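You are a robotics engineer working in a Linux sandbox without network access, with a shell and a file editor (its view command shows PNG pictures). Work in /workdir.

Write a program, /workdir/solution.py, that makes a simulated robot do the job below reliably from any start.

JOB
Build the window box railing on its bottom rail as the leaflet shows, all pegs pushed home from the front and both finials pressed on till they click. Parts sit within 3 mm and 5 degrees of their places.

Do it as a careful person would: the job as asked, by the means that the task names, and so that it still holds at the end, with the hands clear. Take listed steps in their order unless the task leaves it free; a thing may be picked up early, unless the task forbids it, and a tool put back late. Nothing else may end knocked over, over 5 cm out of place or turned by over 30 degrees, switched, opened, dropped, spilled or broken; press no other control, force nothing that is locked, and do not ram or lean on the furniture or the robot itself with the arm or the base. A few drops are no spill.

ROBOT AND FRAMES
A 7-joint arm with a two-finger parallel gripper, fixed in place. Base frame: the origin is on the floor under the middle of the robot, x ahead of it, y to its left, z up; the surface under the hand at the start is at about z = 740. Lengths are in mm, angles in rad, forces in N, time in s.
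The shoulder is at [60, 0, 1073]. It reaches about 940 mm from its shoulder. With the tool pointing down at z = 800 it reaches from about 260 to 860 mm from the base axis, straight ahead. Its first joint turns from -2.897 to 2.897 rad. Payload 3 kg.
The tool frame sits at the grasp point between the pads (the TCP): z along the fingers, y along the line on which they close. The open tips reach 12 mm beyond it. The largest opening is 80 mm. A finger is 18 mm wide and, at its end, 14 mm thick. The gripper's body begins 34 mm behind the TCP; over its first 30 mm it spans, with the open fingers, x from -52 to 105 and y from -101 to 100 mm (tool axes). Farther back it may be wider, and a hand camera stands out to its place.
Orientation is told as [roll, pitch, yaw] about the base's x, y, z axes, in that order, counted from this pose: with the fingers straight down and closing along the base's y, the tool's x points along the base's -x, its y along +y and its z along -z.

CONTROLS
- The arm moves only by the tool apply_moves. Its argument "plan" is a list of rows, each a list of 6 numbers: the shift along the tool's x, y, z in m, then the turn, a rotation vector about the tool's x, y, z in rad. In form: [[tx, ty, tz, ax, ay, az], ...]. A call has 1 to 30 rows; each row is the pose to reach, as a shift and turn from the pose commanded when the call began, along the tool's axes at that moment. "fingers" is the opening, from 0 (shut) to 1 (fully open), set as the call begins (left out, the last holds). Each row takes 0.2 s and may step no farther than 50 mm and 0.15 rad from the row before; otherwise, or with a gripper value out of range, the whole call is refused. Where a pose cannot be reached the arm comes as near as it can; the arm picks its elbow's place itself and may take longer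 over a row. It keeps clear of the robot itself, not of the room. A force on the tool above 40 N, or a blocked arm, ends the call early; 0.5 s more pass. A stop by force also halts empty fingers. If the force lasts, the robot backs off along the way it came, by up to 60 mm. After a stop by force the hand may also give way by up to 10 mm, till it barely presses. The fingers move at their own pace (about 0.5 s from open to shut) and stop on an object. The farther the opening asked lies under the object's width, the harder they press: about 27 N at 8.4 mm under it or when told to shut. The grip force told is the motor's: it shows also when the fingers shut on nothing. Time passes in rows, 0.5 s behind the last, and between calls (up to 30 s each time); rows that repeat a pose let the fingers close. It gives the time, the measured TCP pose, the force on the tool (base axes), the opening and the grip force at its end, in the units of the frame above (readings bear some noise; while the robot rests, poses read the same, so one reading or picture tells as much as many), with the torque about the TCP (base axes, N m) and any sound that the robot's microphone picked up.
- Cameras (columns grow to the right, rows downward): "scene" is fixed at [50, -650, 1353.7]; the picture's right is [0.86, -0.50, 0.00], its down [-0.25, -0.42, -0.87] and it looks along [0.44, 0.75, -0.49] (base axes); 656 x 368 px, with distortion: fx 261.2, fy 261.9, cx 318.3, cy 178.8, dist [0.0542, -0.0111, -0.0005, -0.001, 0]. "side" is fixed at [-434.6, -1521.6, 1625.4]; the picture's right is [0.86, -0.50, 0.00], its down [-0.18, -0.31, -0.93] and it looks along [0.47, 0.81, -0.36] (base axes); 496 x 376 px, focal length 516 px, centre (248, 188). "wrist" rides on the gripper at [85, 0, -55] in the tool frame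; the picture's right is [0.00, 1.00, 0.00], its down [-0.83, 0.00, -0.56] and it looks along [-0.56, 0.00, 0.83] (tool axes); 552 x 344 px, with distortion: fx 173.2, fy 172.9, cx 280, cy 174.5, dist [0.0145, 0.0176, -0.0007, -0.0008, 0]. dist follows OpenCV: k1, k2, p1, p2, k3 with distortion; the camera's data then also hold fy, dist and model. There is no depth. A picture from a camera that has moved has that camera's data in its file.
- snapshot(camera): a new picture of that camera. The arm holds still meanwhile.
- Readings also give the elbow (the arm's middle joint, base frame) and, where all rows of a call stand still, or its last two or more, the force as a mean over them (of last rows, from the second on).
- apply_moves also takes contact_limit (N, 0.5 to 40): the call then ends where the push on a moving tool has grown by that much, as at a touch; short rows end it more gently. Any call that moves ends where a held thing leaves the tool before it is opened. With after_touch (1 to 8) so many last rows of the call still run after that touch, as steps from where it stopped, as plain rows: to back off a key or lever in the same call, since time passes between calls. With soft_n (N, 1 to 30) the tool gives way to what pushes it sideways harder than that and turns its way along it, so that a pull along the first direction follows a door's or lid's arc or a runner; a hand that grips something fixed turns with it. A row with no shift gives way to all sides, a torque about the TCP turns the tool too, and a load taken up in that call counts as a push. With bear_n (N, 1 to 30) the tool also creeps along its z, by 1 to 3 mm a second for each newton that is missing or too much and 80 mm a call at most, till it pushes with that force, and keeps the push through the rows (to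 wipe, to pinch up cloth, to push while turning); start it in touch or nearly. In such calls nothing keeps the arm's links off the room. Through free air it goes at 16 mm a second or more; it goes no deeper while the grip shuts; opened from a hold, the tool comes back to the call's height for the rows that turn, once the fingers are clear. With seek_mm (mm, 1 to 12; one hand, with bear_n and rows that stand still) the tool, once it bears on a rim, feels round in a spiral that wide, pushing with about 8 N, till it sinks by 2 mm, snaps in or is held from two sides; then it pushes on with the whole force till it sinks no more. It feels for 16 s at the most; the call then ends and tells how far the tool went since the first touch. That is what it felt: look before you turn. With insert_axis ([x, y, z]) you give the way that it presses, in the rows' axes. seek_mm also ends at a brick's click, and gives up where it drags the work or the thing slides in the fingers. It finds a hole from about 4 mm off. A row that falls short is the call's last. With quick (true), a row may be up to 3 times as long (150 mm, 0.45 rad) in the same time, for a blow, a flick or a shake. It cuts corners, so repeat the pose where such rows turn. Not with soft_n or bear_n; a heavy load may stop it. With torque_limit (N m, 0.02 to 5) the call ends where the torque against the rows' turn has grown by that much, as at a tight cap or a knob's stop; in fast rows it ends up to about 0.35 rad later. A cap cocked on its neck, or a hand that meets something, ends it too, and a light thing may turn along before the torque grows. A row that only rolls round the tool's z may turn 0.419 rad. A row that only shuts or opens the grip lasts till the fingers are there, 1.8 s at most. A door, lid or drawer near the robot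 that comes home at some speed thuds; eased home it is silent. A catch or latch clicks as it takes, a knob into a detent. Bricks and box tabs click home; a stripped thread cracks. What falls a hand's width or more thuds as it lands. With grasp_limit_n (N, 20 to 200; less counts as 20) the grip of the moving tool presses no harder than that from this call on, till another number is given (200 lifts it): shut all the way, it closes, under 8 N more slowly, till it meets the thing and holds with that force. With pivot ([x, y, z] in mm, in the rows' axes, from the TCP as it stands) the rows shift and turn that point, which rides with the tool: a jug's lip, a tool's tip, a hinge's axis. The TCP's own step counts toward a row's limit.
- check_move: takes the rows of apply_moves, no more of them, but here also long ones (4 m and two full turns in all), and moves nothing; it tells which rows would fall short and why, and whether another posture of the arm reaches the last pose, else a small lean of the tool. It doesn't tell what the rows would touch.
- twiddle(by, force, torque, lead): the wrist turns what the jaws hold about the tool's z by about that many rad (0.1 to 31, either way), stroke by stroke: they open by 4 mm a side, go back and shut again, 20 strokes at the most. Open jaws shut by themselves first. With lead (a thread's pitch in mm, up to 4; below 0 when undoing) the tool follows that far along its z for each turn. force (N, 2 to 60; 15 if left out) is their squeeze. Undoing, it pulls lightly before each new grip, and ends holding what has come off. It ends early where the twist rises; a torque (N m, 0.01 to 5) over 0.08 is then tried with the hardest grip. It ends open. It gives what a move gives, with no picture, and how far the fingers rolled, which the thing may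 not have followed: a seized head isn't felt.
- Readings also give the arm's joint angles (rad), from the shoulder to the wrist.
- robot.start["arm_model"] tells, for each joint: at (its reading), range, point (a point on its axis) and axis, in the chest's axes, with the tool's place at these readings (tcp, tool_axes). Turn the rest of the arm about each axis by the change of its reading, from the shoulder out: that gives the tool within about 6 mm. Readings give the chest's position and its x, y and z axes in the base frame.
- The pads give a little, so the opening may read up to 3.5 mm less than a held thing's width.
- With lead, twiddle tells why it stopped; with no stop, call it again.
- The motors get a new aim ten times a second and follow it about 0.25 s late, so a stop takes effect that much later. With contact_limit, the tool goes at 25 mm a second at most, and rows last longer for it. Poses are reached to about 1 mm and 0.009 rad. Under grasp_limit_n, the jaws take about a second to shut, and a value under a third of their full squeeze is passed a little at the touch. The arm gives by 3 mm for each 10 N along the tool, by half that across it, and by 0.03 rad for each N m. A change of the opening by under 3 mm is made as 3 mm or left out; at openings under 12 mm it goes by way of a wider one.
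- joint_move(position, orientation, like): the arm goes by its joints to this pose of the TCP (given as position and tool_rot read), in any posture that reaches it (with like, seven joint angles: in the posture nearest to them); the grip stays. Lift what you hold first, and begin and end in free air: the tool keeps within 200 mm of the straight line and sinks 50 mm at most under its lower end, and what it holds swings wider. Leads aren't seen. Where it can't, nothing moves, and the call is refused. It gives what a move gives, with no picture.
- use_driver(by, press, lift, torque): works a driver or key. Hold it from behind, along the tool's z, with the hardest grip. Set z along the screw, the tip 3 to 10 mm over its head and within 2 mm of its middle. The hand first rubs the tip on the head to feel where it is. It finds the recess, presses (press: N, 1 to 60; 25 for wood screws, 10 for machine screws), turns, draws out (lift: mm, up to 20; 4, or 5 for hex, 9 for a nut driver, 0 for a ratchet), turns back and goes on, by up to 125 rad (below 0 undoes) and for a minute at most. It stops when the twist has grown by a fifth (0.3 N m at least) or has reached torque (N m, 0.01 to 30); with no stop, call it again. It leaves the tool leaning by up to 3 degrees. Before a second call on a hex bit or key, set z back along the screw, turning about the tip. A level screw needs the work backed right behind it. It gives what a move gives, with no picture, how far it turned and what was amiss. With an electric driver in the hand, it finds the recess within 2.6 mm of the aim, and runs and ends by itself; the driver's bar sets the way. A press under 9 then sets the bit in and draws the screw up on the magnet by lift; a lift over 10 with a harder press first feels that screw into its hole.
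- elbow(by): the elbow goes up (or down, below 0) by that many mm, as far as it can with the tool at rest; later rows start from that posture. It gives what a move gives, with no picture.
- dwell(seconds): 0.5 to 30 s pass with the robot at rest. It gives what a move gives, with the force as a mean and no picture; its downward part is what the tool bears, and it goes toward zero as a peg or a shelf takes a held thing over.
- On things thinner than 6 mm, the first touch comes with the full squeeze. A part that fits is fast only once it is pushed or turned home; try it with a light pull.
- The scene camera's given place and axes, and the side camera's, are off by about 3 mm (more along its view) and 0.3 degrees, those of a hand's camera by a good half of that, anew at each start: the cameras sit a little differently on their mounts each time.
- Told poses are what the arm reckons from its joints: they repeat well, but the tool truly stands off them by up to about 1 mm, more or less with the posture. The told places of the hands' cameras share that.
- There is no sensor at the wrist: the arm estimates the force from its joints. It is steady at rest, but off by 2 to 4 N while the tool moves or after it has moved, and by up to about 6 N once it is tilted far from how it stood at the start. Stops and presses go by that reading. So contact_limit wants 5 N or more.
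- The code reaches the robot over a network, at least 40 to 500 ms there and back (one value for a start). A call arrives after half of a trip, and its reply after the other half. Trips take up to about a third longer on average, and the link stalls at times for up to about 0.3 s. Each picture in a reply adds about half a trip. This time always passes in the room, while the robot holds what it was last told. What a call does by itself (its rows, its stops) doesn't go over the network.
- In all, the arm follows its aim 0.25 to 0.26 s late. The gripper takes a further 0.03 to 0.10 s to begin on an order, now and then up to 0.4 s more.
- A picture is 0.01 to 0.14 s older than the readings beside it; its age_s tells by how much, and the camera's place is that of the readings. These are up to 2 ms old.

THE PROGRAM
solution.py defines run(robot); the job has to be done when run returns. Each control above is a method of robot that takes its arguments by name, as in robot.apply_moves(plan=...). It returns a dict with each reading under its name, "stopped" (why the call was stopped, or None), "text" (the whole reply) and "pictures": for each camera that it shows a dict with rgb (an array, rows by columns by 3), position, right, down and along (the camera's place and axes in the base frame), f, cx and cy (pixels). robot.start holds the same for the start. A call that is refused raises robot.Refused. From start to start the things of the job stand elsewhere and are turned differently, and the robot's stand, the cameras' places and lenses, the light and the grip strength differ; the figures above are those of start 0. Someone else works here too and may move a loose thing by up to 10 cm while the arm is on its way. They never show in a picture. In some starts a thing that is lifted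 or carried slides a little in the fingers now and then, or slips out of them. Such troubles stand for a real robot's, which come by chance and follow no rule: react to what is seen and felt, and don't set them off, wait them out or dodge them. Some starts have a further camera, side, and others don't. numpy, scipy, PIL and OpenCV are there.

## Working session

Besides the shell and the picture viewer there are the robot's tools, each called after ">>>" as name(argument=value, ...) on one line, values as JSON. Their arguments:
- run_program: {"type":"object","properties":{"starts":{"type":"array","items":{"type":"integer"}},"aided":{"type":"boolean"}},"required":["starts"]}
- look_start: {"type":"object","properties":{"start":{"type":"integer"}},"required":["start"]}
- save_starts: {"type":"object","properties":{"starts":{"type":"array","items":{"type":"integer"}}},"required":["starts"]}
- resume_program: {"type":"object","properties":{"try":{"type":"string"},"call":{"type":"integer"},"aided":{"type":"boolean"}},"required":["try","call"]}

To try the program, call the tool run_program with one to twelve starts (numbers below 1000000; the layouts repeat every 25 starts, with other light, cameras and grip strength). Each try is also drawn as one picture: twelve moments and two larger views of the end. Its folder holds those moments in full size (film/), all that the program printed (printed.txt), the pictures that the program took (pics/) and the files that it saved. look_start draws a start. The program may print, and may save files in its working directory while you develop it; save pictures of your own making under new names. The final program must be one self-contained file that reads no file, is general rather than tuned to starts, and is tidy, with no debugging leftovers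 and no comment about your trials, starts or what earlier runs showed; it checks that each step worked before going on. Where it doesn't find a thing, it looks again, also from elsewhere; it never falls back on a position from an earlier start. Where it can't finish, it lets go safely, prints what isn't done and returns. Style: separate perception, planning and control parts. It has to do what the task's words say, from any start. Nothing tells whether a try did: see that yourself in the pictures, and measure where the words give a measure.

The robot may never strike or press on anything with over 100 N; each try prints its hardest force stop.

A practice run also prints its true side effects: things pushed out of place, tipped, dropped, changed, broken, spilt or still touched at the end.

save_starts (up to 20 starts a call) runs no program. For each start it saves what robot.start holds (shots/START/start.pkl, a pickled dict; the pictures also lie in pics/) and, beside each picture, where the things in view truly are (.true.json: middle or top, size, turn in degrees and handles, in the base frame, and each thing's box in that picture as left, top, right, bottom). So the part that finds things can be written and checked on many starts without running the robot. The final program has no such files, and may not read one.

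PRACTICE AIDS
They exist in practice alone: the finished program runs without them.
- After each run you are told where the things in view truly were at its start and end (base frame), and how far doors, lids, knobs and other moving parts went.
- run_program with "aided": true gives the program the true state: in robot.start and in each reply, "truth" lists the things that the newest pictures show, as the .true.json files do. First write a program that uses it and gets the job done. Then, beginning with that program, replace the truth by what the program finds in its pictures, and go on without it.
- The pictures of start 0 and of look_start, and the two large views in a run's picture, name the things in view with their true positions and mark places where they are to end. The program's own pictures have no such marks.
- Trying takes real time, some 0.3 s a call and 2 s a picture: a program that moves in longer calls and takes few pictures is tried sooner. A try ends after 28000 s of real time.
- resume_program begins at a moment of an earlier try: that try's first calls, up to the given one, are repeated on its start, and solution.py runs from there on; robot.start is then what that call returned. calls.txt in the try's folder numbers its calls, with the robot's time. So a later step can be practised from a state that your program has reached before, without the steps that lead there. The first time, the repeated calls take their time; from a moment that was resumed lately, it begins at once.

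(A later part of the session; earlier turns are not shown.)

```bash
cd /workdir; cat src/d_planning.py
```

```text
# ======================================================================================
# PLANNING
# ======================================================================================

class Kinematics:
    """The arm's forward and inverse kinematics, for whole stacks of postures at once."""

    def __init__(self, start, frame=np.eye(4)):
        model = start["arm_model"]
        chest = inverse(frame) @ pose(np.array(start["chest axes"]).T, start["chest position"])
        self.zero = np.array(model["at"])
        self.low, self.high = np.array(model["range"]).T
        self.points = place(chest, model["point"])
        self.axes = unit(np.array(model["axis"]) @ chest[:3, :3].T)
        tool_axes = Rotation.from_matrix(np.array(model["tool_axes"]).T).as_matrix()
        self.tool = chest @ pose(tool_axes, model["tcp"])
        self.skews = np.array([cross(np.eye(3), axis) for axis in self.axes])
        self.mast, self.foot = MAST.at(chest), FOOT.at(chest)

    def chain(self, joints):
        """The tool's poses, and a point on each joint's axis with that axis."""
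        angles = (np.atleast_2d(joints) - self.zero)[..., None, None]
        turns = np.eye(3) + np.sin(angles) * self.skews + (1 - np.cos(angles)) * (self.skews @ self.skews)
        frames = pose(turns, self.points - (turns @ self.points[..., None])[..., 0])
        for k in range(1, 7):
            frames[:, k] = frames[:, k - 1] @ frames[:, k]
        points = (frames[..., :3, :3] @ self.points[..., None])[..., 0] + frames[..., :3, 3]
        axes = (frames[..., :3, :3] @ self.axes[..., None])[..., 0]
        return frames[:, 6] @ self.tool, points, axes

    def forward(self, joints):
        tools = self.chain(joints)[0]
        return tools if np.ndim(joints) > 1 else tools[0]

    def room(self, joints):
        """How far the joint nearest to the end of its range is from it."""
        return np.minimum(joints - self.low, self.high - joints).min(-1)

    def solve(self, targets, seeds, rounds=30, ease=0.0):
        """Postures near the seeds that reach the targets, and which of them do."""
        joints = np.array(np.broadcast_to(seeds, (len(targets), 7)), float)
        for count in range(rounds + 1):
            tools, points, axes = self.chain(joints)
            spin = Rotation.from_matrix(targets[:, :3, :3] @ tools[:, :3, :3].transpose(0, 2, 1))
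            error = np.c_[(targets[:, :3, 3] - tools[:, :3, 3]) / 400, spin.as_rotvec()]
            if count == rounds:
                return joints, np.linalg.norm(error, axis=1) < 2e-3
            columns = np.concatenate([cross(axes, tools[:, None, :3, 3] - points) / 400, axes], 2)
            push = np.maximum(0.5 - (joints - self.low), 0) - np.maximum(0.5 - (self.high - joints), 0)
            push *= ease * (count < rounds - 5)
            error -= (columns * push[..., None]).sum(1)
            free = np.clip(np.minimum(joints - self.low, self.high - joints) / 0.3, 0.02, 1)[..., None]
            gram = columns.transpose(0, 2, 1) @ (free * columns) + 5e-4 * np.eye(6)
            step = push + ((free * columns) @ np.linalg.solve(gram, error[..., None]))[..., 0]
            step /= np.maximum(1, abs(step).max(1, keepdims=True) / 0.45)
            joints = np.clip(joints + step, self.low, self.high)

    def seeds(self, targets):
        """For each target some postures, with the elbow up, to begin solving from."""
        first = np.array([(0, 0.2, 0, 2.0, roll, 1.2, spin) for roll in (-1.4, 0, 1.4) for spin in (-2.6, -0.8, 1.0)])
        ahead, aim = self.tool[:2, 3] - self.points[0, :2], targets[:, :2, 3] - self.points[0, :2]
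        bearing = self.zero[0] + np.angle((aim @ [1, 1j]) / (ahead @ [1, 1j]))
        return first + bearing[:, None, None] * np.eye(7)[0]

    def strain(self, joints):
        """How awkward postures are: near the ends of the ranges, with the elbow swung out, or folded tight."""
        near = np.maximum(0.45 - np.minimum(joints - self.low, self.high - joints), 0)
        return (8 * (near ** 2).sum(-1) + 0.25 * joints[..., 2] ** 2 + 0.06 * joints[..., 4] ** 2
                + 2 * np.maximum(-0.5 - joints[..., 1], 0) + 2 * np.maximum(0.7 - joints[..., 3], 0)
                + 8 * np.maximum(joints[..., 3] - 2.72, 0))

    def clearance(self, joints, obstacles, most=15.0):
        """The least gap from the forearm and wrist to some obstacles, and from the upper arm to the mast."""
        tools, points, axes = self.chain(joints)
        shoulder, elbow, wrist, neck = points[:, 1], points[:, 3], points[:, 5], tools[:, :3, 3] - 207 * tools[:, :3, 2]
        rods = ((shoulder, shoulder + 290 * axes[:, 2], 65.0), (elbow - 55 * axes[:, 3], elbow + 55 * axes[:, 3], 75.0),
                (elbow, wrist, 65.0), (wrist - 60 * axes[:, 5], wrist + 60 * axes[:, 5], 55.0), (wrist, neck, 50.0),
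                (neck + 40 * tools[:, :3, 2], neck - 15 * tools[:, :3, 2], 50.0))
        upper, lower = (Boxes.rods(np.stack(starts, 1), np.stack(ends, 1), radii)
                        for starts, ends, radii in (zip(*rods[:2]), zip(*rods[2:])))
        return np.minimum(upper.clearance(self.mast, most), lower.clearance(obstacles, most))


@dataclass
class Holds(Table):
    """Grasps on a part at a given pose."""
    grasp: np.ndarray    # which of the kind's grasps
    tool: np.ndarray
    width: np.ndarray
    cost: np.ndarray
    joints: np.ndarray


@dataclass
class Transfer:
    """A part, a seat for it, and one grasp that serves at both ends; without a seat it is only taken up."""
    part: Part
    lift: np.ndarray     # the shift that takes the part out of where it lies
    cost: float
    pick: Holds
    put: Holds = None
    seat: Seat = None


@dataclass
class Drag:
    """A part that cannot be grasped where it lies, and how the shut fingertips get it out."""
    part: Part
    stroke: np.ndarray
    cost: float
    touch: Holds
    bearing: bool        # whether they bear on its top; if not they push it from behind


STAND_OFF, LEAST_GAP, FINGER_PLAY = 50.0, 0.7, 4.5
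RUN_UP = 4.0               # how far behind a part the fingertips come down to push it
FAR_AWAY = shift(z=-2000)
ROOMY, TIGHT = 22.0, 4.0    # the gap that a route should keep, and the least that it must


class Planner:
    """Finds grasps, postures and routes that keep the arm clear of everything it knows of."""

    def __init__(self, kinematics, parts, random):
        self.arm, self.parts, self.random = kinematics, parts, random
        self.shunned = []    # poses of the tool that have led to a setback
        self.fixed = FIXED_BOXES + kinematics.mast + kinematics.foot

    def obstacles(self, but=None):
        """The bulk of everything but one part, the bench top first."""
        if not self.parts:
            return self.fixed + UNSEEN_BOXES
        return sum((part.kind.boxes.at(part.pose) for part in self.parts if part is not but), self.fixed)

    def holds(self, grasps, symmetries, frame, travel, obstacles, among=slice(None), least=LEAST_GAP, backing=0.0):
        """The grasps on a part at a pose with which the hand can come, go, and shift by travel."""
        numbers = np.arange(len(grasps))[among]
        tools = (frame @ symmetries[:, None] @ grasps.tool[numbers]).reshape(-1, 4, 4)
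        numbers = np.tile(numbers, len(symmetries))
        holds = Holds(numbers, tools, grasps.width[numbers], np.full(len(tools), 8.0), np.zeros((len(tools), 7)))
        holds = holds[tools[:, 2, 2] < 0.2]
        for back, share in ((0, 0), (0, 1), (1, 0), (0, 0.5), (0.6, 0), (0.3, 0)):
            tools = moved(holds.tool, share * travel + (back > 0) * backing) @ shift(z=-back * STAND_OFF)
            gap = hand_clearance(tools, holds.width + FINGER_PLAY * (holds.width > 0), obstacles, 8.0)
            holds.cost = np.minimum(holds.cost, gap)
            holds = holds[gap > least]
        holds.cost = 2.5 * np.exp(-holds.cost / 2) + grasps.cost[holds.grasp] / 2 + 0.6 * (1 + holds.tool[:, 2, 2])
        for tool in self.shunned if len(holds) else ():
            distance, angle = apart(tool, holds.tool)
            holds.cost += 1.5 * ((distance < 25) & (angle < 0.3))
        return holds

    def reach(self, holds, travel, obstacles):
        """The holds that the arm can take and leave again, once for each posture that does it."""
        seeds = self.arm.seeds(holds.tool)
        holds = holds[np.repeat(np.arange(len(holds)), seeds.shape[1])]
        if len(holds):
            holds.joints, solved = self.arm.solve(holds.tool, seeds.reshape(-1, 7), 24, ease=0.5)
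            holds = holds[solved & (self.arm.room(holds.joints) > 0.1)]
        for offset, back in ((0, 0), (travel, 0), (0, STAND_OFF)):
            if len(holds):
                joints, solved = self.arm.solve(moved(holds.tool, offset * np.ones(3)) @ shift(z=-back), holds.joints, 5)
                holds.cost = holds.cost + self.arm.strain(joints) / 3
                holds = holds[solved & (self.arm.room(joints) > 0.08) & (self.arm.clearance(joints, obstacles) > 8)]
        return holds

    def way_out(self, part):
        """A shift that takes a part out of where it lies without carrying anything along, or None."""
        for seat in HOLDERS.get(part.kind, []) + SEATS[part.kind]:
            if seat.holds(part):
                return -seat.way * (seat.depth + seat.hover - max(seat.misfit(part)[0], 0))
        length = part.pose[:3, np.ptp(part.shape.vertices, axis=0).argmax()]
        lifts = 40 * unit([Z, Z + length, Z - length, Z + 4 * length, Z - 4 * length])
        return next((lift for lift in lifts if self.shifts_freely(part, lift)), None)

    def shifts_freely(self, part, offset):
        """Whether a part can be shifted without being pushed into anything."""
        obstacles = self.obstacles(part)
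        path = part.kind.boxes.at(pose(position=np.outer(np.linspace(0, 1, 13), offset)) @ part.pose)
        gaps = np.array([path.clearance(obstacles[k:k + 1], 3.0) for k in range(len(obstacles))])
        return (gaps.min(1) > np.minimum(gaps[:, 0], 0) - 1.5).all()

    def pair(self, picks, puts, travels, obstacles):
        """The cheapest pick and put that share a grasp and that the arm can reach, or None."""
        def cheapest(holds):
            costs = np.full(1 + max(picks.grasp.max(initial=0), puts.grasp.max(initial=0)), np.inf)
            np.minimum.at(costs, holds.grasp, holds.cost)
            return costs

        bound, best = cheapest(picks) + cheapest(puts), None
        order = np.argsort(bound)[:np.isfinite(bound).sum()]
        for chunk in np.split(order, [8, 24, 56, 120, 250]):
            if not len(chunk) or (best and bound[chunk[0]] + 0.7 > best[0]):
                break
            pick, put = (self.reach(few_of_each(holds[np.isin(holds.grasp, chunk)]), travel, obstacles)
                         for holds, travel in zip((picks, puts), travels))
            cost = pick.cost[:, None] + put.cost + 0.12 * np.linalg.norm(pick.joints[:, None] - put.joints, axis=2)
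            cost[pick.grasp[:, None] != put.grasp] = np.inf
            if cost.min(initial=np.inf) < (best[0] if best else np.inf):
                row, column = np.unravel_index(cost.argmin(), cost.shape)
                best = cost.min(), pick[row], put[column]
        return best

    def in_the_way(self, part, seat):
        """The loose parts that lie where a part has to pass on its way into a seat."""
        path = part.kind.boxes.at(between(seat.pose, seat.backed(seat.depth + seat.hover), np.linspace(0, 1, 5)))
        return [other for other in self.loose_near([seat.pose], 300)
                if other is not part and path.clearance(other.kind.boxes.at(other.pose), 3.0).min() < 1.5]

    def seat_holds(self, part, seat, obstacles, among=slice(None)):
        among = slice(0) if seat.depth and self.in_the_way(part, seat) else among
        return self.holds(part.kind.grasps, part.kind.symmetries, seat.backed(seat.short), seat.travel, obstacles, among)

    def picks(self, part, grasps=None):
        """The holds on a part where it lies, and the shift that lifts it out."""
        lift = self.way_out(part)
        among = slice(0) if lift is None else slice(None)
        return self.holds(grasps or part.kind.grasps, part.kind.symmetries, part.pose, Z if lift is None else lift,
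                          self.obstacles(part), among), lift

    def direct(self, part, seats):
        """The best way to bring a part with a single grasp to the first of some seats that allows one, or None."""
        (picks, lift), obstacles = self.picks(part), self.obstacles(part)
        for seat in seats if len(picks) else ():
            puts = self.seat_holds(part, seat, obstacles, np.unique(picks.grasp))
            if best := self.pair(picks, puts, (lift, seat.travel), obstacles):
                return Transfer(part, lift, *best, seat)
        return None

    def stations(self, part, count=150, lasting=False, as_it_is=False):
        """Free places to set a part down in, the roomiest and nearest first; lasting ones are out of the way."""
        kind, obstacles = part.kind, self.obstacles(part)[1:]
        rests = np.array([pose(part.pose[:3, :3])] if as_it_is else kind.rests[:2 if kind is POST else 1])
        poses = random_yaws(self.random, 4000) @ rests[self.random.integers(len(rests), size=4000)]
        poses[:, :2, 3] = self.random.uniform(BENCH_LOW, (BENCH_HIGH[0], 450), (len(poses), 2))
        poses[:, 2, 3] = -(poses[:, 2, :3] @ kind.shape.vertices.T).min(1)
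        gap = self.room(part, poses, obstacles + WORKROOM if lasting else obstacles)
        cost = np.linalg.norm(poses[:, :2, 3] - part.pose[:2, 3], axis=1) / 8 - gap
        free = [Seat(poses[k], hover=35.0) for k in np.argsort(cost) if gap[k] > 18][:count]
        holders = [seat for seat in HOLDERS.get(kind, [])
                   if all(np.linalg.norm((other.pose - seat.pose)[:2, 3]) > 25 for other in self.parts if other is not part)
                   and (apart(seat.pose, part.pose)[0] > 6 or seat.misfit(part)[2] > 3 * DEG)]
        return free[:count // 2] + holders + free[count // 2:] if kind is POST else holders + free

    def by_station(self, part, seats):
        """The first half of a way to one of some seats on which the part is set down and taken anew."""
        (picks, lift), obstacles, found = self.picks(part), self.obstacles(part), []
        ends = [self.seat_holds(part, seat, obstacles) for seat in seats]
        onward = np.unique(np.concatenate([puts.grasp for puts in ends]))
        for station in self.stations(part) if len(picks) and len(onward) else ():
            puts = self.seat_holds(part, station, obstacles, np.unique(picks.grasp))
            again = self.seat_holds(part, station, obstacles, onward) if len(puts) else puts
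            first = len(again) and self.pair(picks, puts, (lift, station.travel), obstacles)
            seconds = [self.pair(again, last, (station.travel, seat.travel), obstacles)
                       for seat, last in zip(seats, ends) if first]
< truncated lines 256-311 >
...t the fingertips down behind a part, and the shift that then pushes it by a stroke."""
        way, corners = unit(stroke), place(part.pose, part.shape.bounds.points)
        grasps = touches_from_behind(np.append(part.pose[:2, 3], max(corners[:, 2].min(), 0) + 3.5), way)
        for _ in range(80):
            near = np.min([hand_clearance(grasps.tool @ shift(z=-back), 0.0, part.kind.boxes.at(part.pose))
                           for back in (0, 20)], 0) < RUN_UP
            grasps.tool[near, :3, 3] -= 3 * way
            if not near.any():
                break
        travel = stroke + RUN_UP * way
        return self.holds(grasps, np.eye(4)[None], np.eye(4), travel, obstacles, least=1.5), travel

    def from_above(self, part, stroke, obstacles):
        """Ways to set the fingertips on top of a part, and the shift that then draws it by a stroke."""
        return self.holds(touches_from_above(top_spots(part)), np.eye(4)[None], np.eye(4), stroke, obstacles, least=2.0), stroke

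    def room(self, part, poses, obstacles):
        """How much room a part would have at some poses, from obstacles and from the bench's edge."""
        corners = part.shape.bounds.vertices @ poses[:, :2, :3].transpose(0, 2, 1) + poses[:, None, :2, 3]
        rim = np.minimum(corners - BENCH_LOW, BENCH_HIGH - corners).min((1, 2))
        return np.minimum(part.kind.boxes.at(poses).clearance(obstacles, 60.0), rim + 5)

    def pick_cost(self, part):
        """The cost of the best hold on a part where it lies; infinite where there is none."""
        return getattr(self.take_up(part), "cost", np.inf)

    def seat_cost(self, part, seat):
        """The cost of the best hold on a part in a seat, with the press that follows; infinite where there is none."""
        obstacles = self.obstacles(part)
        holds = [self.best_hold(self.seat_holds(part, seat, obstacles), seat.travel, obstacles)]
        holds += [self.press(part, seat, seat.short)] if seat.presses else []
        return sum(hold.cost if hold else np.inf for hold in holds)

    def clearing(self, part, seat, worth):
        """A way to set aside a loose part that makes another dearer to take or to put in its seat, or None."""
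        for frame, cost in ((seat.pose, lambda: self.seat_cost(part, seat)), (part.pose, lambda: self.pick_cost(part))):
            before = cost()
            for other in self.loose_near([frame], 140) if before > worth else ():
                with self.imagining({} if other is part else {other: FAR_AWAY}):
                    gain = min(before, 99) - cost()
                if gain > worth and (transfer := self.aside(other)):
                    return transfer
        return None

    def in_good_time(self, part, seat):
        """A way to set aside a loose part that would be hard to take once another is in its seat, or None."""
        def cost(other, gone, built):
            with self.imagining(dict.fromkeys(gone, FAR_AWAY) | ({part: seat.pose} if built else {})):
                return self.pick_cost(other)

        near = self.loose_near([seat.pose], 140 + np.ptp(part.shape.vertices[:, 1]) / 2)
        for other in (other for other in near if other is not part):
            rest = [loose for loose in self.loose_near([other.pose], np.inf) if loose is not other]
            fellows = [loose for loose in rest if loose.kind is part.kind]
            harder = (cost(other, rest, True) >= max(3, cost(other, rest, False) + 1.5)
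                      or cost(other, fellows, True) > max(3, cost(other, fellows, False) + 1.5))
            if harder and (transfer := self.aside(other)):
                return transfer
        return None

    def next_move(self, kind, seat, with_foresight=True):
        """What to move next so that a part of a kind gets to a seat: a Transfer, a Drag or None."""
        def cheapest(way):
            return min(filter(None, map(way, loose)), key=lambda transfer: transfer.cost, default=None)

        loose = [part for part in self.parts if part.kind is kind and not part.built]
        if best := cheapest(lambda part: self.direct(part, [seat])):
            return with_foresight and (self.clearing(best.part, seat, 2.5) or self.in_good_time(best.part, seat)) or best
        return (cheapest(lambda part: next(filter(None, map(self.aside, self.in_the_way(part, seat))), None))
                or cheapest(lambda part: self.clearing(part, seat, 20.0)) or cheapest(lambda part: self.by_station(part, [seat]))
                or cheapest(lambda part: self.clearing(part, seat, 0.2)) or cheapest(self.aside))

    def best_hold(self, holds, travel, obstacles, joints=None):
        """The cheapest of some holds, for an arm that may come from a given posture, or None."""
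        for batch in np.split(np.argsort(holds.cost), [30, 100]):
            if len(found := self.reach(holds[batch[::1 + len(batch) // 200]], travel, obstacles)):
                way = 0 if joints is None else np.linalg.norm(found.joints - joints, axis=1)
                return found[np.argmin(found.cost + 0.15 * way)]
        return None

    def put(self, part, grip, width, seat, joints):
        """How to bring a part to a seat with the grip that the hand has on it, or None."""
        grasp, obstacles = Grasps(inverse(grip)[None], np.array([width]), np.zeros(1)), self.obstacles(part)
        holds = self.holds(grasp, part.kind.symmetries, seat.backed(seat.short), seat.travel, obstacles, least=-1.0)
        return self.best_hold(holds, seat.travel, obstacles, joints)

    def set_down(self, part, grip, width, joints):
        """A free place for the part in the hand and how to bring it there, or None."""
        for lasting, as_it_is in ((True, False), (False, False), (False, True)):
            for station in self.stations(part, 60, lasting, as_it_is):
                if not station.depth and (put := self.put(part, grip, width, station, joints)):
                    return station, put
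        return None

    def press(self, part, seat, distance, joints=None):
        """How to press a part home over a distance with the shut fingertips, or None."""
        obstacles, symmetries = self.obstacles(part), part.kind.symmetries[::-(-len(part.kind.symmetries) // 18)]
        travel = -(distance + seat.hover) * seat.way
        holds = self.holds(part.kind.presses, symmetries, seat.pose, travel, obstacles, backing=travel)
        return self.best_hold(holds, travel, obstacles, joints)

    def vantage(self, target, distance, elevation, azimuth, joints):
        """A posture from which the wrist camera looks at a point about as asked, or None."""
        changes = np.array(list(itertools.product((0, 40, 80), (0, -10, 10, -20), (0, -15, 15, -35, 35))))
        tools = np.array([viewpoint(target, *(change + (distance, elevation, azimuth))) for change in changes])
        blank = np.zeros(len(tools), int)
        holds = Holds(blank, tools, blank, abs(changes) @ (0.012, 0.04, 0.03), np.zeros((len(tools), 7)))
        obstacles = self.obstacles()
        return self.best_hold(holds[hand_clearance(tools, WIDEST, obstacles, 25.0) > 20], np.zeros(3), obstacles, joints)

    def opening(self, tool, width, part):
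        """How wide to open round a part: wide enough to be sure of it, as far as there is room."""
        openings = width + np.arange(14, FINGER_PLAY - 0.1, -0.5)
        frames, obstacles = between(tool, tool @ shift(z=-30), np.linspace(0, 1, 4)), self.obstacles(part)
        gaps = np.array([min(FINGER_BOXES.at(jaw).clearance(obstacles[1:]).min() for jaw in jaws(frames, opening))
                         for opening in openings])
        return openings[np.argmax(np.minimum(gaps, (openings - width) / 3))]

    def posture(self, tool, near):
        return self.arm.solve(tool[None], near, 10)[0][0]

    def in_line(self, start, tool, joints):
        """Whether a pose is so near that the arm can go straight to it, in the posture that it has."""
        distance, angle = apart(self.arm.forward(start), tool)
        return distance < 14 and angle < 0.12 and abs(self.posture(tool, joints) - start).max() < 0.5

    def route(self, start, goal, opening, held=None, grip=None, stride=0.8):
        """A way between two postures: straight out, by the joints through some postures, and straight in.

        Gives those postures, none farther than stride from the one before, or None. The empty hand
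        keeps well above the bench; a part is carried low, and over the open bench if it can be.
        """
        obstacles = self.obstacles(held)

        def gaps(frames, most):
            gap = hand_clearance(frames, opening, obstacles, most)
            return np.minimum(gap, held.kind.boxes.at(frames @ grip).clearance(obstacles, most)) if held else gap

        def tightness(postures):
            gap = gaps(self.arm.forward(postures), ROOMY) * (self.arm.clearance(postures, obstacles) > 8)
            return np.where(gap > TIGHT, 6 * ((ROOMY - gap) / (ROOMY - TIGHT)) ** 2, np.inf)

        def risk(spots):
            off = np.linalg.norm(spots[:, :2] - np.clip(spots[:, :2], *OPEN_BENCH), axis=1)
            return 1 + (spots[:, 2] / 100 + off / 50 if held else np.maximum(220 - spots[:, 2], 0) / 50)

        def further_costs(first, second):
            paths = np.linspace(nodes[first - 1], nodes[second - 1], 16, axis=1)
            return tightness(paths.reshape(-1, 7)).reshape(len(paths), -1).max(1)

        (outs, out_costs), (ins, in_costs) = (self.exits(end, gaps, risk, obstacles) for end in (start, goal))
        nodes = np.concatenate([outs, self.waypoints(start, goal), ins])
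        spots, tight = self.arm.forward(nodes)[:, :3, 3], tightness(nodes)
        risks, turns = risk(spots), abs(nodes[:, None] - nodes).max(2)
        lengths = np.linalg.norm(spots[:, None] - spots, axis=2) / 500 + turns / 3 + 0.15
        costs = np.where(turns < stride, lengths * np.add.outer(risks, risks) / 2 + np.add.outer(tight, tight) / 4, np.inf)
        costs = np.pad(costs, 1, constant_values=np.inf)
        costs[0, 1:1 + len(outs)], costs[-1 - len(ins):-1, -1] = out_costs, in_costs
        way = cheapest_way(np.minimum(costs, costs.T), further_costs)
        return None if way is None else nodes[way - 1]

    def exits(self, joints, gaps, risk, obstacles):
        """A posture and those on the straight ways out of it, as far as each is free, with their costs."""
        tool, found = self.arm.forward(joints), [(joints, 0.01)]
        outward = unit((tool[:3, 3] - self.arm.points[0]) * [1, 1, 0])
        for way in unit([Z, 2 * Z - tool[:3, 2], Z - tool[:3, 2], Z - X, Z + X, 0.3 * Z - tool[:3, 2], 0.6 * Z + outward]):
            frames = pose(position=np.outer(np.arange(0, 400, 8.0), way)) @ tool
            postures, solved = self.arm.solve(frames, joints, 14)
            gap, arm_gap = gaps(frames, 15.0), self.arm.clearance(postures, obstacles)
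            free = np.cumprod(solved & (self.arm.room(postures) > min(0.05, self.arm.room(joints) - 0.01))
                              & (gap > min(gap[0], 3.0) - 0.7) & (arm_gap > min(arm_gap[0], 8.0) - 8))
            costs = np.cumsum(risk(frames[:, :3, 3]) / 60 + np.exp(-gap.clip(0) / 3))
            found += list(zip(postures, costs))[3:free.sum():4 if way[2] == 1 else 6]
        return map(np.array, zip(*found))

    def waypoints(self, start, goal):
        """Postures scattered round the way between two: some by their joints, most by the tool's place."""
        count = 160 + int(50 * abs(goal - start).max())
        share = self.random.uniform(-0.08, 1.08, (count, 1)).clip(0, 1)
        postures, ends = start + share * (goal - start), self.arm.forward([start, goal])[:, :3, 3]
        frames = self.arm.forward(postures)
        righting = cross(frames[:, :3, 2], -Z) * self.random.uniform(-1, 1, (count, 1)).clip(0)
        spots = ends[0] + share * (ends[1] - ends[0]) + self.random.normal((-40, 0, 0), (70, 35, 0), (count, 3))
        spots[:, 2] = self.random.triangular(60, ends[:, 2].mean().clip(100, 400), 480, count)
        placed, _ = self.arm.solve(pose((turn(righting) @ frames)[:, :3, :3], spots), postures, 12)
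        raised = postures[::2] + self.random.normal((0, -0.3, 0, -0.15, 0, 0, 0), 0.18, postures[::2].shape)
        postures = np.concatenate([placed, raised])
        return postures[self.arm.room(postures) > 0.06]


def cheapest_way(costs, further_costs):
    """The nodes on the cheapest way from the first to the last in a graph, without those two, or None.

    The edges between the inner nodes have further costs, which are worked out only where they matter.
    """
    unknown = np.pad(np.ones(np.subtract(costs.shape, 2), bool), 1)
    for _ in range(40):
        (out, back), before = dijkstra(costs, indices=[0, len(costs) - 1], return_predecessors=True)
        through = np.where(unknown, out[:, None] + costs + back, np.inf).ravel()
        if through.min() > out[-1] + 1e-6 or np.isinf(out[-1]):
            break
        first, second = np.unravel_index(np.argsort(through)[:min(60, np.isfinite(through).sum())], costs.shape)
        costs[first, second] = costs[second, first] = costs[first, second] + further_costs(first, second)
        unknown[first, second] = unknown[second, first] = False
    out, before = dijkstra(np.where(unknown, np.inf, costs), indices=0, return_predecessors=True)
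    way = [before[-1]]
    while way[0] > 0:
        way.insert(0, before[way[0]])
    return np.array(way[1:]) if np.isfinite(out[-1]) else None


def top_spots(part):
    """Points on top of a part that a fingertip could bear on, the highest and most central first."""
    length = part.shape.bounds.vertices.max(0) * np.eye(3)[np.ptp(part.shape.vertices, axis=0).argmax()]
    middles = place(part.pose, np.outer([0, -0.35, 0.35, -0.7, 0.7], length))
    spots = np.array([middle + (300 - cast([part], middle + 300 * Z, -Z[None])[0][0]) * Z for middle in middles])
    return spots[spots[:, 2] > spots[:, 2].max() - 2.5]


def few_of_each(holds, count=5):
    """The cheapest few holds for each grasp."""
    holds = holds[np.lexsort((holds.cost, holds.grasp))]
    return holds[np.arange(len(holds)) - np.searchsorted(holds.grasp, holds.grasp) < count]


def settled_grasp(kind, grasp, opening):
    """The grasp that a rough one has become, told by the opening that the fingers have stopped at."""
    fitting = kind.grasps.tool[abs(kind.grasps.width - 0.7 - opening) < 2.2]
    if not len(fitting):
        return grasp
    tools = (kind.symmetries[:, None] @ fitting).reshape(-1, 4, 4)
    distance, angle = apart(grasp, tools)
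    return tools[np.argmin(distance + 40 * angle)]


def viewpoint(target, distance, elevation, azimuth):
    """The tool's pose from which the wrist camera looks at a point; at azimuth 0 it looks to the back."""
    tilt = turn(azimuth * DEG * Z) @ turn((elevation - 56) * DEG * Y) @ TOOL_DOWN
    camera = tilt @ CAMERA
    return moved(tilt, np.array(target) - camera[:3, 3] - distance * camera[:3, 2])
```

```bash
cd /workdir; sed -n 252,314p src/d_planning.py; echo -------; sed -n 288,312p src/c_perception.py; cat /tmp/bench.txt
```

```text
            again = self.seat_holds(part, station, obstacles, onward) if len(puts) else puts
            first = len(again) and self.pair(picks, puts, (lift, station.travel), obstacles)
            seconds = [self.pair(again, last, (station.travel, seat.travel), obstacles)
                       for seat, last in zip(seats, ends) if first]
            if any(seconds):
                cost = first[0] + min(second[0] for second in seconds if second)
                found.append(Transfer(part, lift, cost, *first[1:], station))
                if len(found) == 4:
                    break
        return min(found, key=lambda transfer: transfer.cost, default=None)

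    @contextmanager
    def imagining(self, poses):
        """Plan for a while as if some parts had other poses."""
        real = {part: part.pose for part in poses}
        for part, frame in poses.items():
            part.pose = frame
        try:
            yield
        finally:
            for part, frame in real.items():
                part.pose = frame

    def loose_near(self, frames, distance):
        """The loose parts of the kit that come within a distance of some poses, the nearest first."""
        spots = np.array(frames)[:, :3, 3]
        nearness = {part: np.linalg.norm(place(part.pose, part.shape.bounds.points)[:, None] - spots, axis=2).min()
                    for part in self.parts if not part.built and part.kind is not LEAFLET}
        return [part for part in sorted(nearness, key=nearness.get) if nearness[part] < distance]

    def take_up(self, part, grasps=None):
        """The best way just to take a part up, or None."""
        picks, lift = self.picks(part, grasps)
        best = self.best_hold(picks, lift, self.obstacles(part)) if len(picks) else None
        return best and Transfer(part, lift, best.cost, best)

    def aside(self, part):
        """A way to get a part to where it is out of the way, or None."""
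        return (self.direct(part, self.stations(part, 40, lasting=True)) or self.take_up(part)
                or (part.kind.rough and self.take_up(part, part.kind.rough)) or self.drag(part))

    def drag(self, part):
        """A way to push or draw a part over the bench to where it has more room, or None."""
        obstacles = self.obstacles(part)
        strokes = np.concatenate([length * turns_about(Z, 24)[:, :3, 0] for length in (25, 50, 80)])
        ends = pose(position=strokes) @ part.pose
        gains = self.room(part, ends, obstacles[1:]) - self.room(part, part.pose[None], obstacles[1:])
        lengthwise = abs(unit(strokes) @ part.pose[:3, np.ptp(part.shape.vertices, axis=0).argmax()])
        order = np.argsort(self.random.normal(0, 4, len(gains)) - gains - 12 * lengthwise)
        strokes = [strokes[k] for k in order if gains[k] > 3 and self.shifts_freely(part, strokes[k])]
        for way_of_touching in (self.from_behind, self.from_above):
            for stroke in strokes:
                holds, travel = way_of_touching(part, stroke, obstacles)
                holds = holds[hand_clearance(moved(holds.tool, travel) @ shift(z=-25), 0.0, obstacles) > 2]
                if touch := self.best_hold(holds, travel, obstacles):
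                    return Drag(part, travel, touch.cost + 10, touch, way_of_touching == self.from_above)
        return None

    def from_behind(self, part, stroke, obstacles):
        """Ways to set the fingertips down behind a part, and the shift that then pushes it by a stroke."""
        way, corners = unit(stroke), place(part.pose, part.shape.bounds.points)
        grasps = touches_from_behind(np.append(part.pose[:2, 3], max(corners[:, 2].min(), 0) + 3.5), way)
        for _ in range(80):
-------
        placed = points @ np.swapaxes(guesses[..., :3, :3], -1, -2) + guesses[..., None, :3, 3]
        return self.gain(placed, materials).mean(-1)

    def best_poses(self, guesses, points, materials, spread, random):
        """Breed guesses at a pose, in ever fewer families, till the points in their materials gain the most."""
        families = guesses[:, None]
        for scale, count in zip(np.geomspace(1, 0.15, 20), np.geomspace(120, 3, 20).astype(int)):
            scores = self.score(families, points, materials)
            order = np.argsort(-scores.max(1))[:count]
            best = families[order, scores.argmax(1)[order]]
            size = len(best), min(720 // count, 70), 6
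            twists = random.normal(size=size) * spread * scale * random.random(size) ** 3
            twists[:, 0] = 0
            families = best[:, None] @ from_twist(twists.reshape(-1, 6)).reshape(*size[:2], 4, 4)
        return best, scores.max(1)[order]


def random_yaws(random, count):
    return turn(np.outer(random.uniform(-np.pi, np.pi, count), Z))


def locate_bench(views, height, random):
    """A first guess at the bench's pose, from the colours of what is fixed on it, and its score."""
    points, materials = bench_pattern(random, 330, 200)
    guesses = random_yaws(random, 30000)
[[ 0.54  0.    0.36]
 [10.36  0.77  0.55]
 [20.23  2.5   0.66]
 [29.87  3.29  0.76]]
[[38.   29.87  1.71  0.44]
 [53.   29.17  2.46  0.48]
 [14.   27.41  2.49  0.47]
 [79.   26.04  2.56  0.51]
 [26.   24.47  1.65  0.48]
 [20.   24.46  0.6   0.48]]
```

```bash
cd /workdir; cat src/b_models.py
```

```text
# ======================================================================================
# MODELS
# The bench frame has its origin on the bench top under the middle of the bottom rail,
# x to the back, y to the left and z up. A part's frame has these axes once it is built in.
# ======================================================================================

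OTHER, GREEN, BROWN, TAN, RED, CREAM, BLACK, PAPER, HAND = range(9)

RAIL_HALF_WIDTH, RAIL_HALF_LENGTH, RAIL_BOTTOM, RAIL_TOP = 22.0, 230.0, 18.0, 62.0
POST_YS = (200.0, -200.0)
SLOT_YS = tuple(51.0 * k for k in range(-3, 4))
POST_SHOULDERS, POST_HOLES = (-67.5, 55.5), (-84.5, 70.5)
POST_HEIGHT = RAIL_TOP - POST_SHOULDERS[0]
TOP_RAIL_HEIGHT = POST_HEIGHT + POST_HOLES[1]
BOARD_HEIGHT = RAIL_TOP - 22.0 + 78.0
FINIAL_HEIGHT = POST_HEIGHT + 86.0 + 24.0
PEG_SHOULDER = -12.5
BLOCK_TOP, BLOCK_HOLES = 40.0, ((45.0, -302.0), (45.0, -378.0))
RACK_FLOOR, RACK_TOP = 6.0, 26.0
RACK_SLOTS = tuple(itertools.product((-150.0, -90.0, -30.0, 30.0), (300.0, 370.0)))
CRADLE_YS = tuple(-281.0 - 36.0 * k for k in range(4))
BENCH_LOW, BENCH_HIGH = np.array([-290.0, -435.0]), np.array([303.0, 560.0])

FACE_FRONT, FACE_BACK = turn(-90 * DEG * Y), turn(90 * DEG * Y)
HALF_TURN = turn(np.pi * Z)
TOOL_DOWN = turn(np.pi * Y)
WIDEST, FINGER_TIP = 80.0, 12.2


def both_faces(ring, material, at, half_thickness):
    """The two openings of a hole that runs through a part from front to back."""
    return [Opening(ring, material, at @ side @ FACE_FRONT @ shift(z=half_thickness))
            for side in (np.eye(4), HALF_TURN)]


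def bottom_rail_shape():
    solids = [brick((-RAIL_HALF_WIDTH, -RAIL_HALF_LENGTH, RAIL_BOTTOM),
                    (RAIL_HALF_WIDTH, RAIL_HALF_LENGTH, RAIL_TOP), BROWN)]
    solids += [brick((-55, y - 16, 0), (55, y + 16, 30), TAN) for y in (-130, 130)]
    openings = [Opening(rectangle(5.35, 23.5), BROWN, shift(0, y, RAIL_TOP)) for y in SLOT_YS]
    for y in POST_YS:
        openings.append(Opening(rectangle(8.45, 11.5), BROWN, shift(0, y, RAIL_TOP)))
        openings += both_faces(circle(4.4), BROWN, shift(0, y, POST_HEIGHT + POST_HOLES[0]), RAIL_HALF_WIDTH)
    return Shape(solids, openings)


def post_shape():
    low, high = POST_SHOULDERS
    return Shape(
        [brick((-17, -17, low), (17, 17, high), BROWN, 2.1),
         Loft([rectangle(5, 8, -100.5), rectangle(8, 11, -96.5), rectangle(8, 11, low)], BROWN),
         Loft([rectangle(8, 11, high), rectangle(8, 11, 82), rectangle(5.3, 8.3, 86)], BROWN),
         Loft([circle(4.9, 86), circle(4.9, 97.5), circle(3.2, 100.3)], TAN)],
        [opening for z in POST_HOLES for opening in both_faces(circle(4.5), BROWN, shift(z=z), 8)])


def peg_shape():
    return Shape([Loft([circle(8, -30), circle(8, PEG_SHOULDER)], TAN, FACE_BACK),
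                  Loft([circle(4, PEG_SHOULDER), circle(4, 26.5), circle(1.4, 30.5)], TAN, FACE_BACK)])


def board_shape(material, half_cutout):
    """A board with chamfered ends; half_cutout is one side of its motif, from foot to top."""
    motif = [(z, y, 0) for y, z in half_cutout]
    motif += [(z, -y, 0) for y, z in half_cutout[-2:0:-1]]
    return Shape([Loft([rectangle(3.5, 21.5, -78), rectangle(5, 23, -75),
                        rectangle(5, 23, 75), rectangle(2.5, 20.5, 78)], material)],
                 both_faces(np.array(motif[::-1], float), material, np.eye(4), 5))


def top_rail_shape():
    openings = []
    for y in POST_YS:
        openings.append(Opening(rectangle(8.5, 11.5), BROWN, shift(0, y, 15)))
        openings += both_faces(circle(4.4), BROWN, shift(y=y), RAIL_HALF_WIDTH)
    openings.append(Opening(rectangle(10, 181), BROWN, shift(z=-15) @ TOOL_DOWN))
    return Shape([brick((-RAIL_HALF_WIDTH, -RAIL_HALF_LENGTH, -15),
                        (RAIL_HALF_WIDTH, RAIL_HALF_LENGTH, 15), BROWN)], openings)


def finial_shape():
    return Shape([Ball(17, (0, 0, 7), RED), Loft([circle(14, -24), circle(14, -7)], RED)])


HEART_MOTIF = ((0, 1), (12.3, 16), (12.3, 23), (6.5, 27.5), (0, 22))
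FIR_MOTIF = ((0, -4), (2.3, -4), (2.3, 1.5), (13, 1.5), (6, 13), (8.5, 13), (0, 34))

LANDMARKS = [
    bottom_rail_shape(),
    Shape([brick((19, -405, 0), (71, -275, BLOCK_TOP), TAN)],
          [Opening(rectangle(9, 12), TAN, shift(*hole, BLOCK_TOP)) for hole in BLOCK_HOLES]),
    Shape([brick((-190, y - 10, 0), (-120, y + 10, 12), TAN) for y in (-150, 150)]),
    Shape([brick((-170, 265, 0), (50, 405, RACK_TOP), TAN)]),
]
PEG_TRAY = Shape([brick((-97, -405, 0), (-30, -265, 3), BLACK)]
                 + [brick((-66, y - 7, 3), (-38, y + 7, 19), BLACK) for y in CRADLE_YS])
BENCH_TOP = Shape([brick((*BENCH_LOW, -20), (BENCH_HIGH[0], 1500, 0), GREEN)])
NEIGHBOUR = Shape([brick((-30, 488, 0), (BENCH_HIGH[0], 1500, 160), OTHER),
                   brick((60, 520, 160), (BENCH_HIGH[0], 1500, 340), OTHER)])
FIXTURES = LANDMARKS + [PEG_TRAY, BENCH_TOP, NEIGHBOUR]

HAND_BODY = Shape([brick((-23, -104, -130), (23, 104, -36), HAND)])
FINGER = Shape([Loft([rectangle(9.4, 8.6, -9) + 7.8 * Y, rectangle(9, 7.4, 12) + 6.8 * Y], HAND),
                Loft([rectangle(10.8, 8, -26) + 18.5 * Y, rectangle(9.4, 5, -8) + 12 * Y], HAND),
                Loft([rectangle(10.8, 13, -45) + 13.5 * Y, rectangle(10.8, 8, -24) + 18.5 * Y], HAND)])


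FIXED_BOXES = Boxes.between(
    ((*BENCH_LOW, -60), (BENCH_HIGH[0], 1500, 0)),
    ((-RAIL_HALF_WIDTH, -RAIL_HALF_LENGTH, RAIL_BOTTOM), (RAIL_HALF_WIDTH, RAIL_HALF_LENGTH, RAIL_TOP)),
    *(((-55, y - 16, 0), (55, y + 16, 30)) for y in (-130, 130)),
    *(((-190, y - 10, 0), (-120, y + 10, 12)) for y in (-150, 150)),
    ((19, -405, 0), (71, -275, BLOCK_TOP)),
    ((-170, 265, 0), (50, 405, RACK_TOP)),
    ((-97, -405, 0), (-30, -265, 3)),
    *(((-66, y - 7, 0), (-38, y + 7, 19)) for y in CRADLE_YS),
    ((-30, 488, 0), (BENCH_HIGH[0], 1500, 160)), ((50, 500, 0), (BENCH_HIGH[0], 1500, 360)),
    ((335, 100, -700), (1200, 1500, 1500)), ((560, -1500, -700), (1200, 100, 1500)),
    ((-600, -1500, -700), (1200, -620, 60)), ((-600, -1500, 0), (1200, -720, 300)),
)
UNSEEN_BOXES = Boxes.between(((*BENCH_LOW, 0), (*BENCH_HIGH, 205)), ((200, -300, 0), (320, 320, 275)))

# The robot's own stand, in the chest's frame.
MAST = Boxes.between(((-205, 130, -400), (-125, 210, 600), 40))
FOOT = Boxes.between(((-228, -218, -450), (228, 218, -315), 15), ((-45, -105, -450), (165, 105, 100), 105),
                     ((-85, -145, -145), (205, 145, 145), 145))

CAMERA = shift(85, 0, -55) @ pose(np.array([Y, -unit([0.83, 0, 0.56]), unit([-0.56, 0, 0.83])]).T)
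HAND_BOXES = Boxes.between(
    ((-20, -103, -62), (20, 103, -34), 4), ((-32, -103, -100), (32, 103, -58), 8),
    ((-52, -17, -82), (-20, 17, -45)), ((-47, -90, -165), (47, 47, -100), 15),
) + Boxes.between(((-17, -14, -24), (17, 14, 0))).at(CAMERA) + Boxes.rods(
    np.array([[88.0, 0, -76]]), np.array([[35.0, 0, -105]]), [14.0])
FINGER_BOXES = Boxes.between(((-9.2, 0, -8), (9.2, 14, FINGER_TIP), 1), ((-10.6, 0, -38), (10.6, 26.5, -24), 1)) + (
    Boxes.between(((-9.8, -12, -39), (9.8, 0, -1.5), 1)).at(shift(0, 14, FINGER_TIP) @ turn(18 * DEG * X)))
PAD_POINTS = np.mgrid[-7.5:8:3, 0:1, -4:12:3].reshape(3, -1).T


def jaws(tools, opening):
    """The poses of the two fingers, each with its pad's face in its own x-z plane."""
    out = pose(position=np.multiply.outer(np.divide(opening, 2), Y))
    return tools @ out, tools @ HALF_TURN @ out


def hand_clearance(tools, opening, obstacles, most=15.0):
    return np.min([HAND_BOXES.at(tools).clearance(obstacles, most)]
                  + [FINGER_BOXES.at(jaw).clearance(obstacles, most) for jaw in jaws(tools, opening)], 0)


def turns_about(axis, count):
    return turn(np.outer(np.arange(count) * 2 * np.pi / count, axis))


def slides(axis, farthest):
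    return pose(position=np.outer(np.arange(-farthest, farthest + 1, 6), axis))


@dataclass
class Grasps(Table):
    """Ways to put the hand to a part, in the part's frame."""
    tool: np.ndarray
    width: np.ndarray
    cost: np.ndarray


def pinches(boxes, *families, step=10):
    """Grasps from all sides of a part that leave the hand clear of it and the pads well on it.

    A family is the axis that the fingers close along, the part's width there, the points to
    aim at, and how far short of them the tool may stay.
    """
    rows = []
    for closing, width, centres, depths in families:
        level = pose(np.array([cross(closing, Z), closing, Z]).T)
        rows += [(shift(*centre) @ level @ spin @ shift(z=-depth), width, depth / 20 + np.linalg.norm(centre) / 300)
                 for centre in centres for depth in depths for spin in turns_about(Y, 360 // step)]
    grasps = Grasps(*map(np.array, zip(*rows)))
    pads = PAD_POINTS @ grasps.tool[:, :3, :3].transpose(0, 2, 1) + grasps.tool[:, None, :3, 3]
    cover = boxes.contain(pads).mean(1)
    grasps.cost += 1 - cover
    return grasps[(cover > 0.13) & (hand_clearance(grasps.tool, grasps.width + 6, boxes) > 2.2)]


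def rough_pinches(boxes, tools):
    """Grasps that meet a part at a slant or at its very end: good enough to get it out of a tight spot."""
    tools = tools.reshape(-1, 4, 4)
    points = np.mgrid[-10:11:5, -39:40:1.0, -8:13:5].reshape(3, -1).T
    inside = boxes.contain(points @ tools[:, :3, :3].transpose(0, 2, 1) + tools[:, None, :3, 3])
    grasps = Grasps(tools, 2 * (inside * abs(points[:, 1])).max(1) + 1, np.zeros(len(tools)))
    return grasps[inside.any(1) & (hand_clearance(tools, grasps.width + 6, boxes) > 1.5)]


def presses_from_above(*points):
    """The shut fingertips set flat on some points."""
    tools = np.array([shift(*point) @ spin @ TOOL_DOWN @ shift(z=-FINGER_TIP)
                      for point in points for spin in turns_about(Z, 8)])
    return Grasps(tools, np.zeros(len(tools)), np.zeros(len(tools)))


def touching(tools, point, way):
    """Tool poses shifted till the edge or corner of the shut fingertips that is foremost along a way is at a point."""
    corners = rectangle(9, 14, FINGER_TIP) @ tools[:, :3, :3].transpose(0, 2, 1)
    ahead = (corners @ way)[..., None]
    foremost = ahead > ahead.max(1, keepdims=True) - 0.5
    return pose(tools[:, :3, :3], point - (corners * foremost).sum(1) / foremost.sum(1))


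def presses_on_head():
    """The shut fingertips set at a slant against a peg's head."""
    tilts = np.arange(10, 51, 10) * DEG
    tools = (turn(np.outer(-tilts, Y))[:, None] @ turns_about(Z, 16) @ TOOL_DOWN).reshape(-1, 4, 4)
    costs = np.repeat(abs(tilts - 0.5), 16) + 1.2 * abs(tools[:, 0, 1])
    return Grasps(touching(tools, (-30, 0, -1.5), X), np.zeros(len(tools)), costs)


def fingertip_attitudes():
    tilts = turn(np.outer(np.arange(5, 66, 15), DEG * Y))
    return (turns_about(Z, 24)[:, None, None] @ tilts[:, None] @ turns_about(Z, 4) @ TOOL_DOWN).reshape(-1, 4, 4)


def touches_from_above(points):
    """An edge of the shut fingertips set on some points, from all sides."""
    tools = np.concatenate([touching(fingertip_attitudes(), point, -Z) for point in points])
    return Grasps(tools, np.zeros(len(tools)), np.zeros(len(tools)))


def touches_from_behind(point, way):
    """The shut fingertips set square to a level way behind a point; best so that their very ends lead."""
    tools = touching(fingertip_attitudes(), point, -Z)
    tools[:, :2] = touching(tools, point, way)[:, :2]
    tools = tools[(way @ tools[:, :3, 2].T > -0.1) & (abs(way @ tools[:, :3, :2]).min(1) < 0.2)]
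    blunt = way @ tools[:, :3, 2].T < 0.3 + 0.25 * abs(way @ tools[:, :3, 1].T)
    return Grasps(tools, np.zeros(len(tools)), 5.0 * blunt)


@dataclass(eq=False)
class Kind:
    """A kind of part in the kit."""
    name: str
    count: int
    shape: Shape
    boxes: Boxes             # its bulk, for keeping clear of it
    symmetries: np.ndarray   # the turns that leave it as it is
    end_for_end: np.ndarray
    lookalikes: list         # series of further changes of pose that leave it looking much the same
    rests: list              # the attitudes in which it is found on a level top, the steadiest first
    grasps: Grasps = None
    presses: Grasps = None
    rough: Grasps = None


UPSIDE_DOWN, ON_ITS_SIDE = turn(np.pi * X), turn(90 * DEG * X)


def post_kind():
    low, high = POST_SHOULDERS
    boxes = Boxes.between(((-17, -17, low), (17, 17, high)), ((-8, -11, -100.5), (8, 11, 86)),
                          ((-5, -5, 86), (5, 5, 100.5), 2))
    body = np.outer([-52, -34, -16, 0, 14, 28, 36, 44], Z)
    grasps = pinches(boxes, (X, 34, body, (0, 7, 14)), (Y, 34, body, (0, 7, 14)),
                     (X, 16, [74 * Z, -84 * Z], (0, 5)), (Y, 22, [74 * Z, -84 * Z], (0, 5)))
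    level = pinches(boxes, (X, 34, np.outer([-50, -20, 10, 38, 92], Z), (0, 7)), step=20).tool
    return Kind("post", 2, post_shape(), boxes, turns_about(Z, 2), shift(z=low + high) @ UPSIDE_DOWN,
                [slides(Z, 30), turns_about(Z, 24)[:12], slides(Z, 6)], [FACE_FRONT, ON_ITS_SIDE, np.eye(4)],
                grasps, presses_from_above(100.5 * Z), rough_pinches(boxes, turns_about(Z, 16)[:8, None] @ level))


def peg_kind():
    boxes = Boxes.between(((-31.5, -8, -8), (PEG_SHOULDER + 1.5, 8, 8), 7.5), ((PEG_SHOULDER, -4, -4), (30.5, 4, 4), 4))
    grasps = pinches(boxes, (Y, 16, np.outer([-21, -25], X), (0, 3, 5.5, 8)), step=5)
    level = pinches(boxes, (Y, 16, [-21 * X], (5.5, 8)), step=15).tool
    skews = turn(np.outer([-45, -30, -15, 15, 30, 45], DEG * Z))
    return Kind("peg", 4, peg_shape(), boxes, turns_about(X, 36), HALF_TURN, [], [turn(5 * DEG * Y)],
                grasps, presses_on_head(), rough_pinches(boxes, level[:, None] @ skews))


def board_kind(name, count, material, motif):
    boxes = Boxes.between(((-5, -23, -78), (5, 23, 78)))
    grasps = pinches(boxes, (X, 10, [66 * Z], (0, 4)), (Y, 46, np.outer([66, 45, 0], Z), (0, 9, 13, 17)))
    return Kind(name, count, board_shape(material, motif), boxes, turns_about(Z, 2), UPSIDE_DOWN, [slides(Z, 18)],
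                [FACE_FRONT, np.eye(4)], grasps, presses_from_above(78 * Z))


def top_rail_kind():
    boxes = Boxes.between(((-RAIL_HALF_WIDTH, -RAIL_HALF_LENGTH, -15), (RAIL_HALF_WIDTH, RAIL_HALF_LENGTH, 15)))
    grasps = pinches(boxes, (X, 44, np.outer([-24, 0, 24], Y), (0, 6)), step=15)
    return Kind("top rail", 1, top_rail_shape(), boxes, turns_about(Z, 2), UPSIDE_DOWN, [slides(Y, 54)],
                [np.eye(4)], grasps, presses_from_above(15 * Z))


def finial_kind():
    boxes = Boxes.between(((-17, -17, -10), (17, 17, 24), 17), ((-14, -14, -24), (14, 14, -7), 4))
    return Kind("finial", 2, finial_shape(), boxes, turns_about(Z, 24), UPSIDE_DOWN, [],
                [np.eye(4), turn(85 * DEG * Y)], pinches(boxes, (Y, 34, [7 * Z], (0, 3, 6)), step=5),
                presses_from_above(24 * Z))


def leaflet_kind():
    """The leaflet on its stand: not a part of the kit, but it stands loose on the bench."""
    sheet = shift(-100) @ turn(33 * DEG * Y)
    shape = Shape([Loft([rectangle(2, 212), rectangle(2, 212, 317)], PAPER, sheet), brick((-96, -208, 0), (96, 208, 2), PAPER)])
    boxes = Boxes.between(((-6, -215, 0), (12, 215, 322))).at(sheet) + Boxes.between(
        ((-98, -211, 0), (100, 211, 3)), ((20, -211, 0), (100, 211, 170)))
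    return Kind("leaflet", 1, shape, boxes, np.eye(4)[None], np.eye(4), [], [np.eye(4)])


LEAFLET, LEAFLET_PLACE = leaflet_kind(), shift(180)
POST, PEG, TOP_RAIL, FINIAL = post_kind(), peg_kind(), top_rail_kind(), finial_kind()
HEART, FIR = board_kind("heart board", 4, RED, HEART_MOTIF), board_kind("fir board", 3, CREAM, FIR_MOTIF)
KINDS = TOP_RAIL, POST, FINIAL, HEART, FIR, PEG


@dataclass(eq=False)
class Seat:
    """A place for a part, and how the part gets into it."""
    pose: np.ndarray
    way: np.ndarray = field(default_factory=lambda: -Z)  # the direction in which it goes in
    depth: float = 0.0    # how far it travels from the mouth till it is home
    hover: float = 14.0   # how far before the mouth it is lined up
    short: float = 0.0    # how far from home it is let go, to be pressed home afterwards
    force: float = 7.0    # the push that sets it in
    presses: tuple = ()   # the ever harder pushes that it needs after that
    clicks: bool = False  # whether it is home only with a click
    catch: float = 2.5    # how far off the middle the mouth still takes it

    @property
    def travel(self):
        """The shift from where the part is let go back to where it is lined up."""
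        return -self.way * (self.depth + self.hover - self.short)

    def backed(self, distance):
        return moved(self.pose, -distance * self.way)

    def misfit(self, part):
        """How far a part is from home: along the way in, across it, and as an angle."""
        offset = (self.pose - part.pose)[:3, 3]
        along = offset @ self.way
        angle = apart(self.pose @ part.kind.symmetries, part.pose)[1].min()
        if len(part.kind.symmetries) > 2:
            angle = np.arccos(np.clip(self.way @ part.pose[:3, :3] @ self.way, -1, 1))
        return along, np.linalg.norm(offset - along * self.way), angle

    def holds(self, part):
        """Whether a part has entered this seat, home or not."""
        along, across, angle = self.misfit(part)
        return -6 < along < self.depth - 3 and across < 7 and angle < 12 * DEG


def peg_seats(height):
    return [Seat(shift(-RAIL_HALF_WIDTH - PEG_SHOULDER, y, height), X, 43, 6, 22, 14, (18, 30)) for y in POST_YS]


def board_seats(ys):
    return [Seat(shift(0, y, BOARD_HEIGHT), depth=22, force=12, catch=1.8) for y in ys]


STEPS = (
    ("posts", POST, [Seat(shift(0, y, POST_HEIGHT), depth=33, force=16, catch=3.2) for y in POST_YS]),
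    ("lower pegs", PEG, peg_seats(POST_HEIGHT + POST_HOLES[0])),
    ("heart boards", HEART, board_seats(SLOT_YS[::2])),
    ("fir boards", FIR, board_seats(SLOT_YS[1::2])),
    ("top rail", TOP_RAIL, [Seat(shift(z=TOP_RAIL_HEIGHT), depth=45, force=16, catch=3.2)]),
    ("upper pegs", PEG, peg_seats(TOP_RAIL_HEIGHT)),
    ("finials", FINIAL, [Seat(shift(0, y, FINIAL_HEIGHT), depth=14.5, force=14, presses=(18, 28, 38, 40), clicks=True)
                         for y in POST_YS]),
)
SEATS = {kind: [seat for _, other, seats in STEPS if other is kind for seat in seats] for kind in KINDS}
RACK_SEATS = [Seat(shift(x, y, RACK_FLOOR + 78), depth=RACK_TOP - RACK_FLOOR, force=12) for x, y in RACK_SLOTS]
BLOCK_SEATS = [Seat(shift(x, y, BLOCK_TOP - POST_SHOULDERS[0]), depth=33, force=16) for x, y in BLOCK_HOLES]
TRAY_PLACES = [shift(-62.8, y, 20.3) for y in CRADLE_YS]
OPEN_BENCH = np.array([[-220.0, -300.0], [-95.0, 215.0]])   # where a part that falls is easiest to get again
WORKROOM = Boxes.between(((-125, -262, 0), (75, 262, 270)))
HOLDERS = {POST: BLOCK_SEATS, HEART: RACK_SEATS, FIR: RACK_SEATS, TOP_RAIL: [Seat(shift(-164, 0, 27))]}
```

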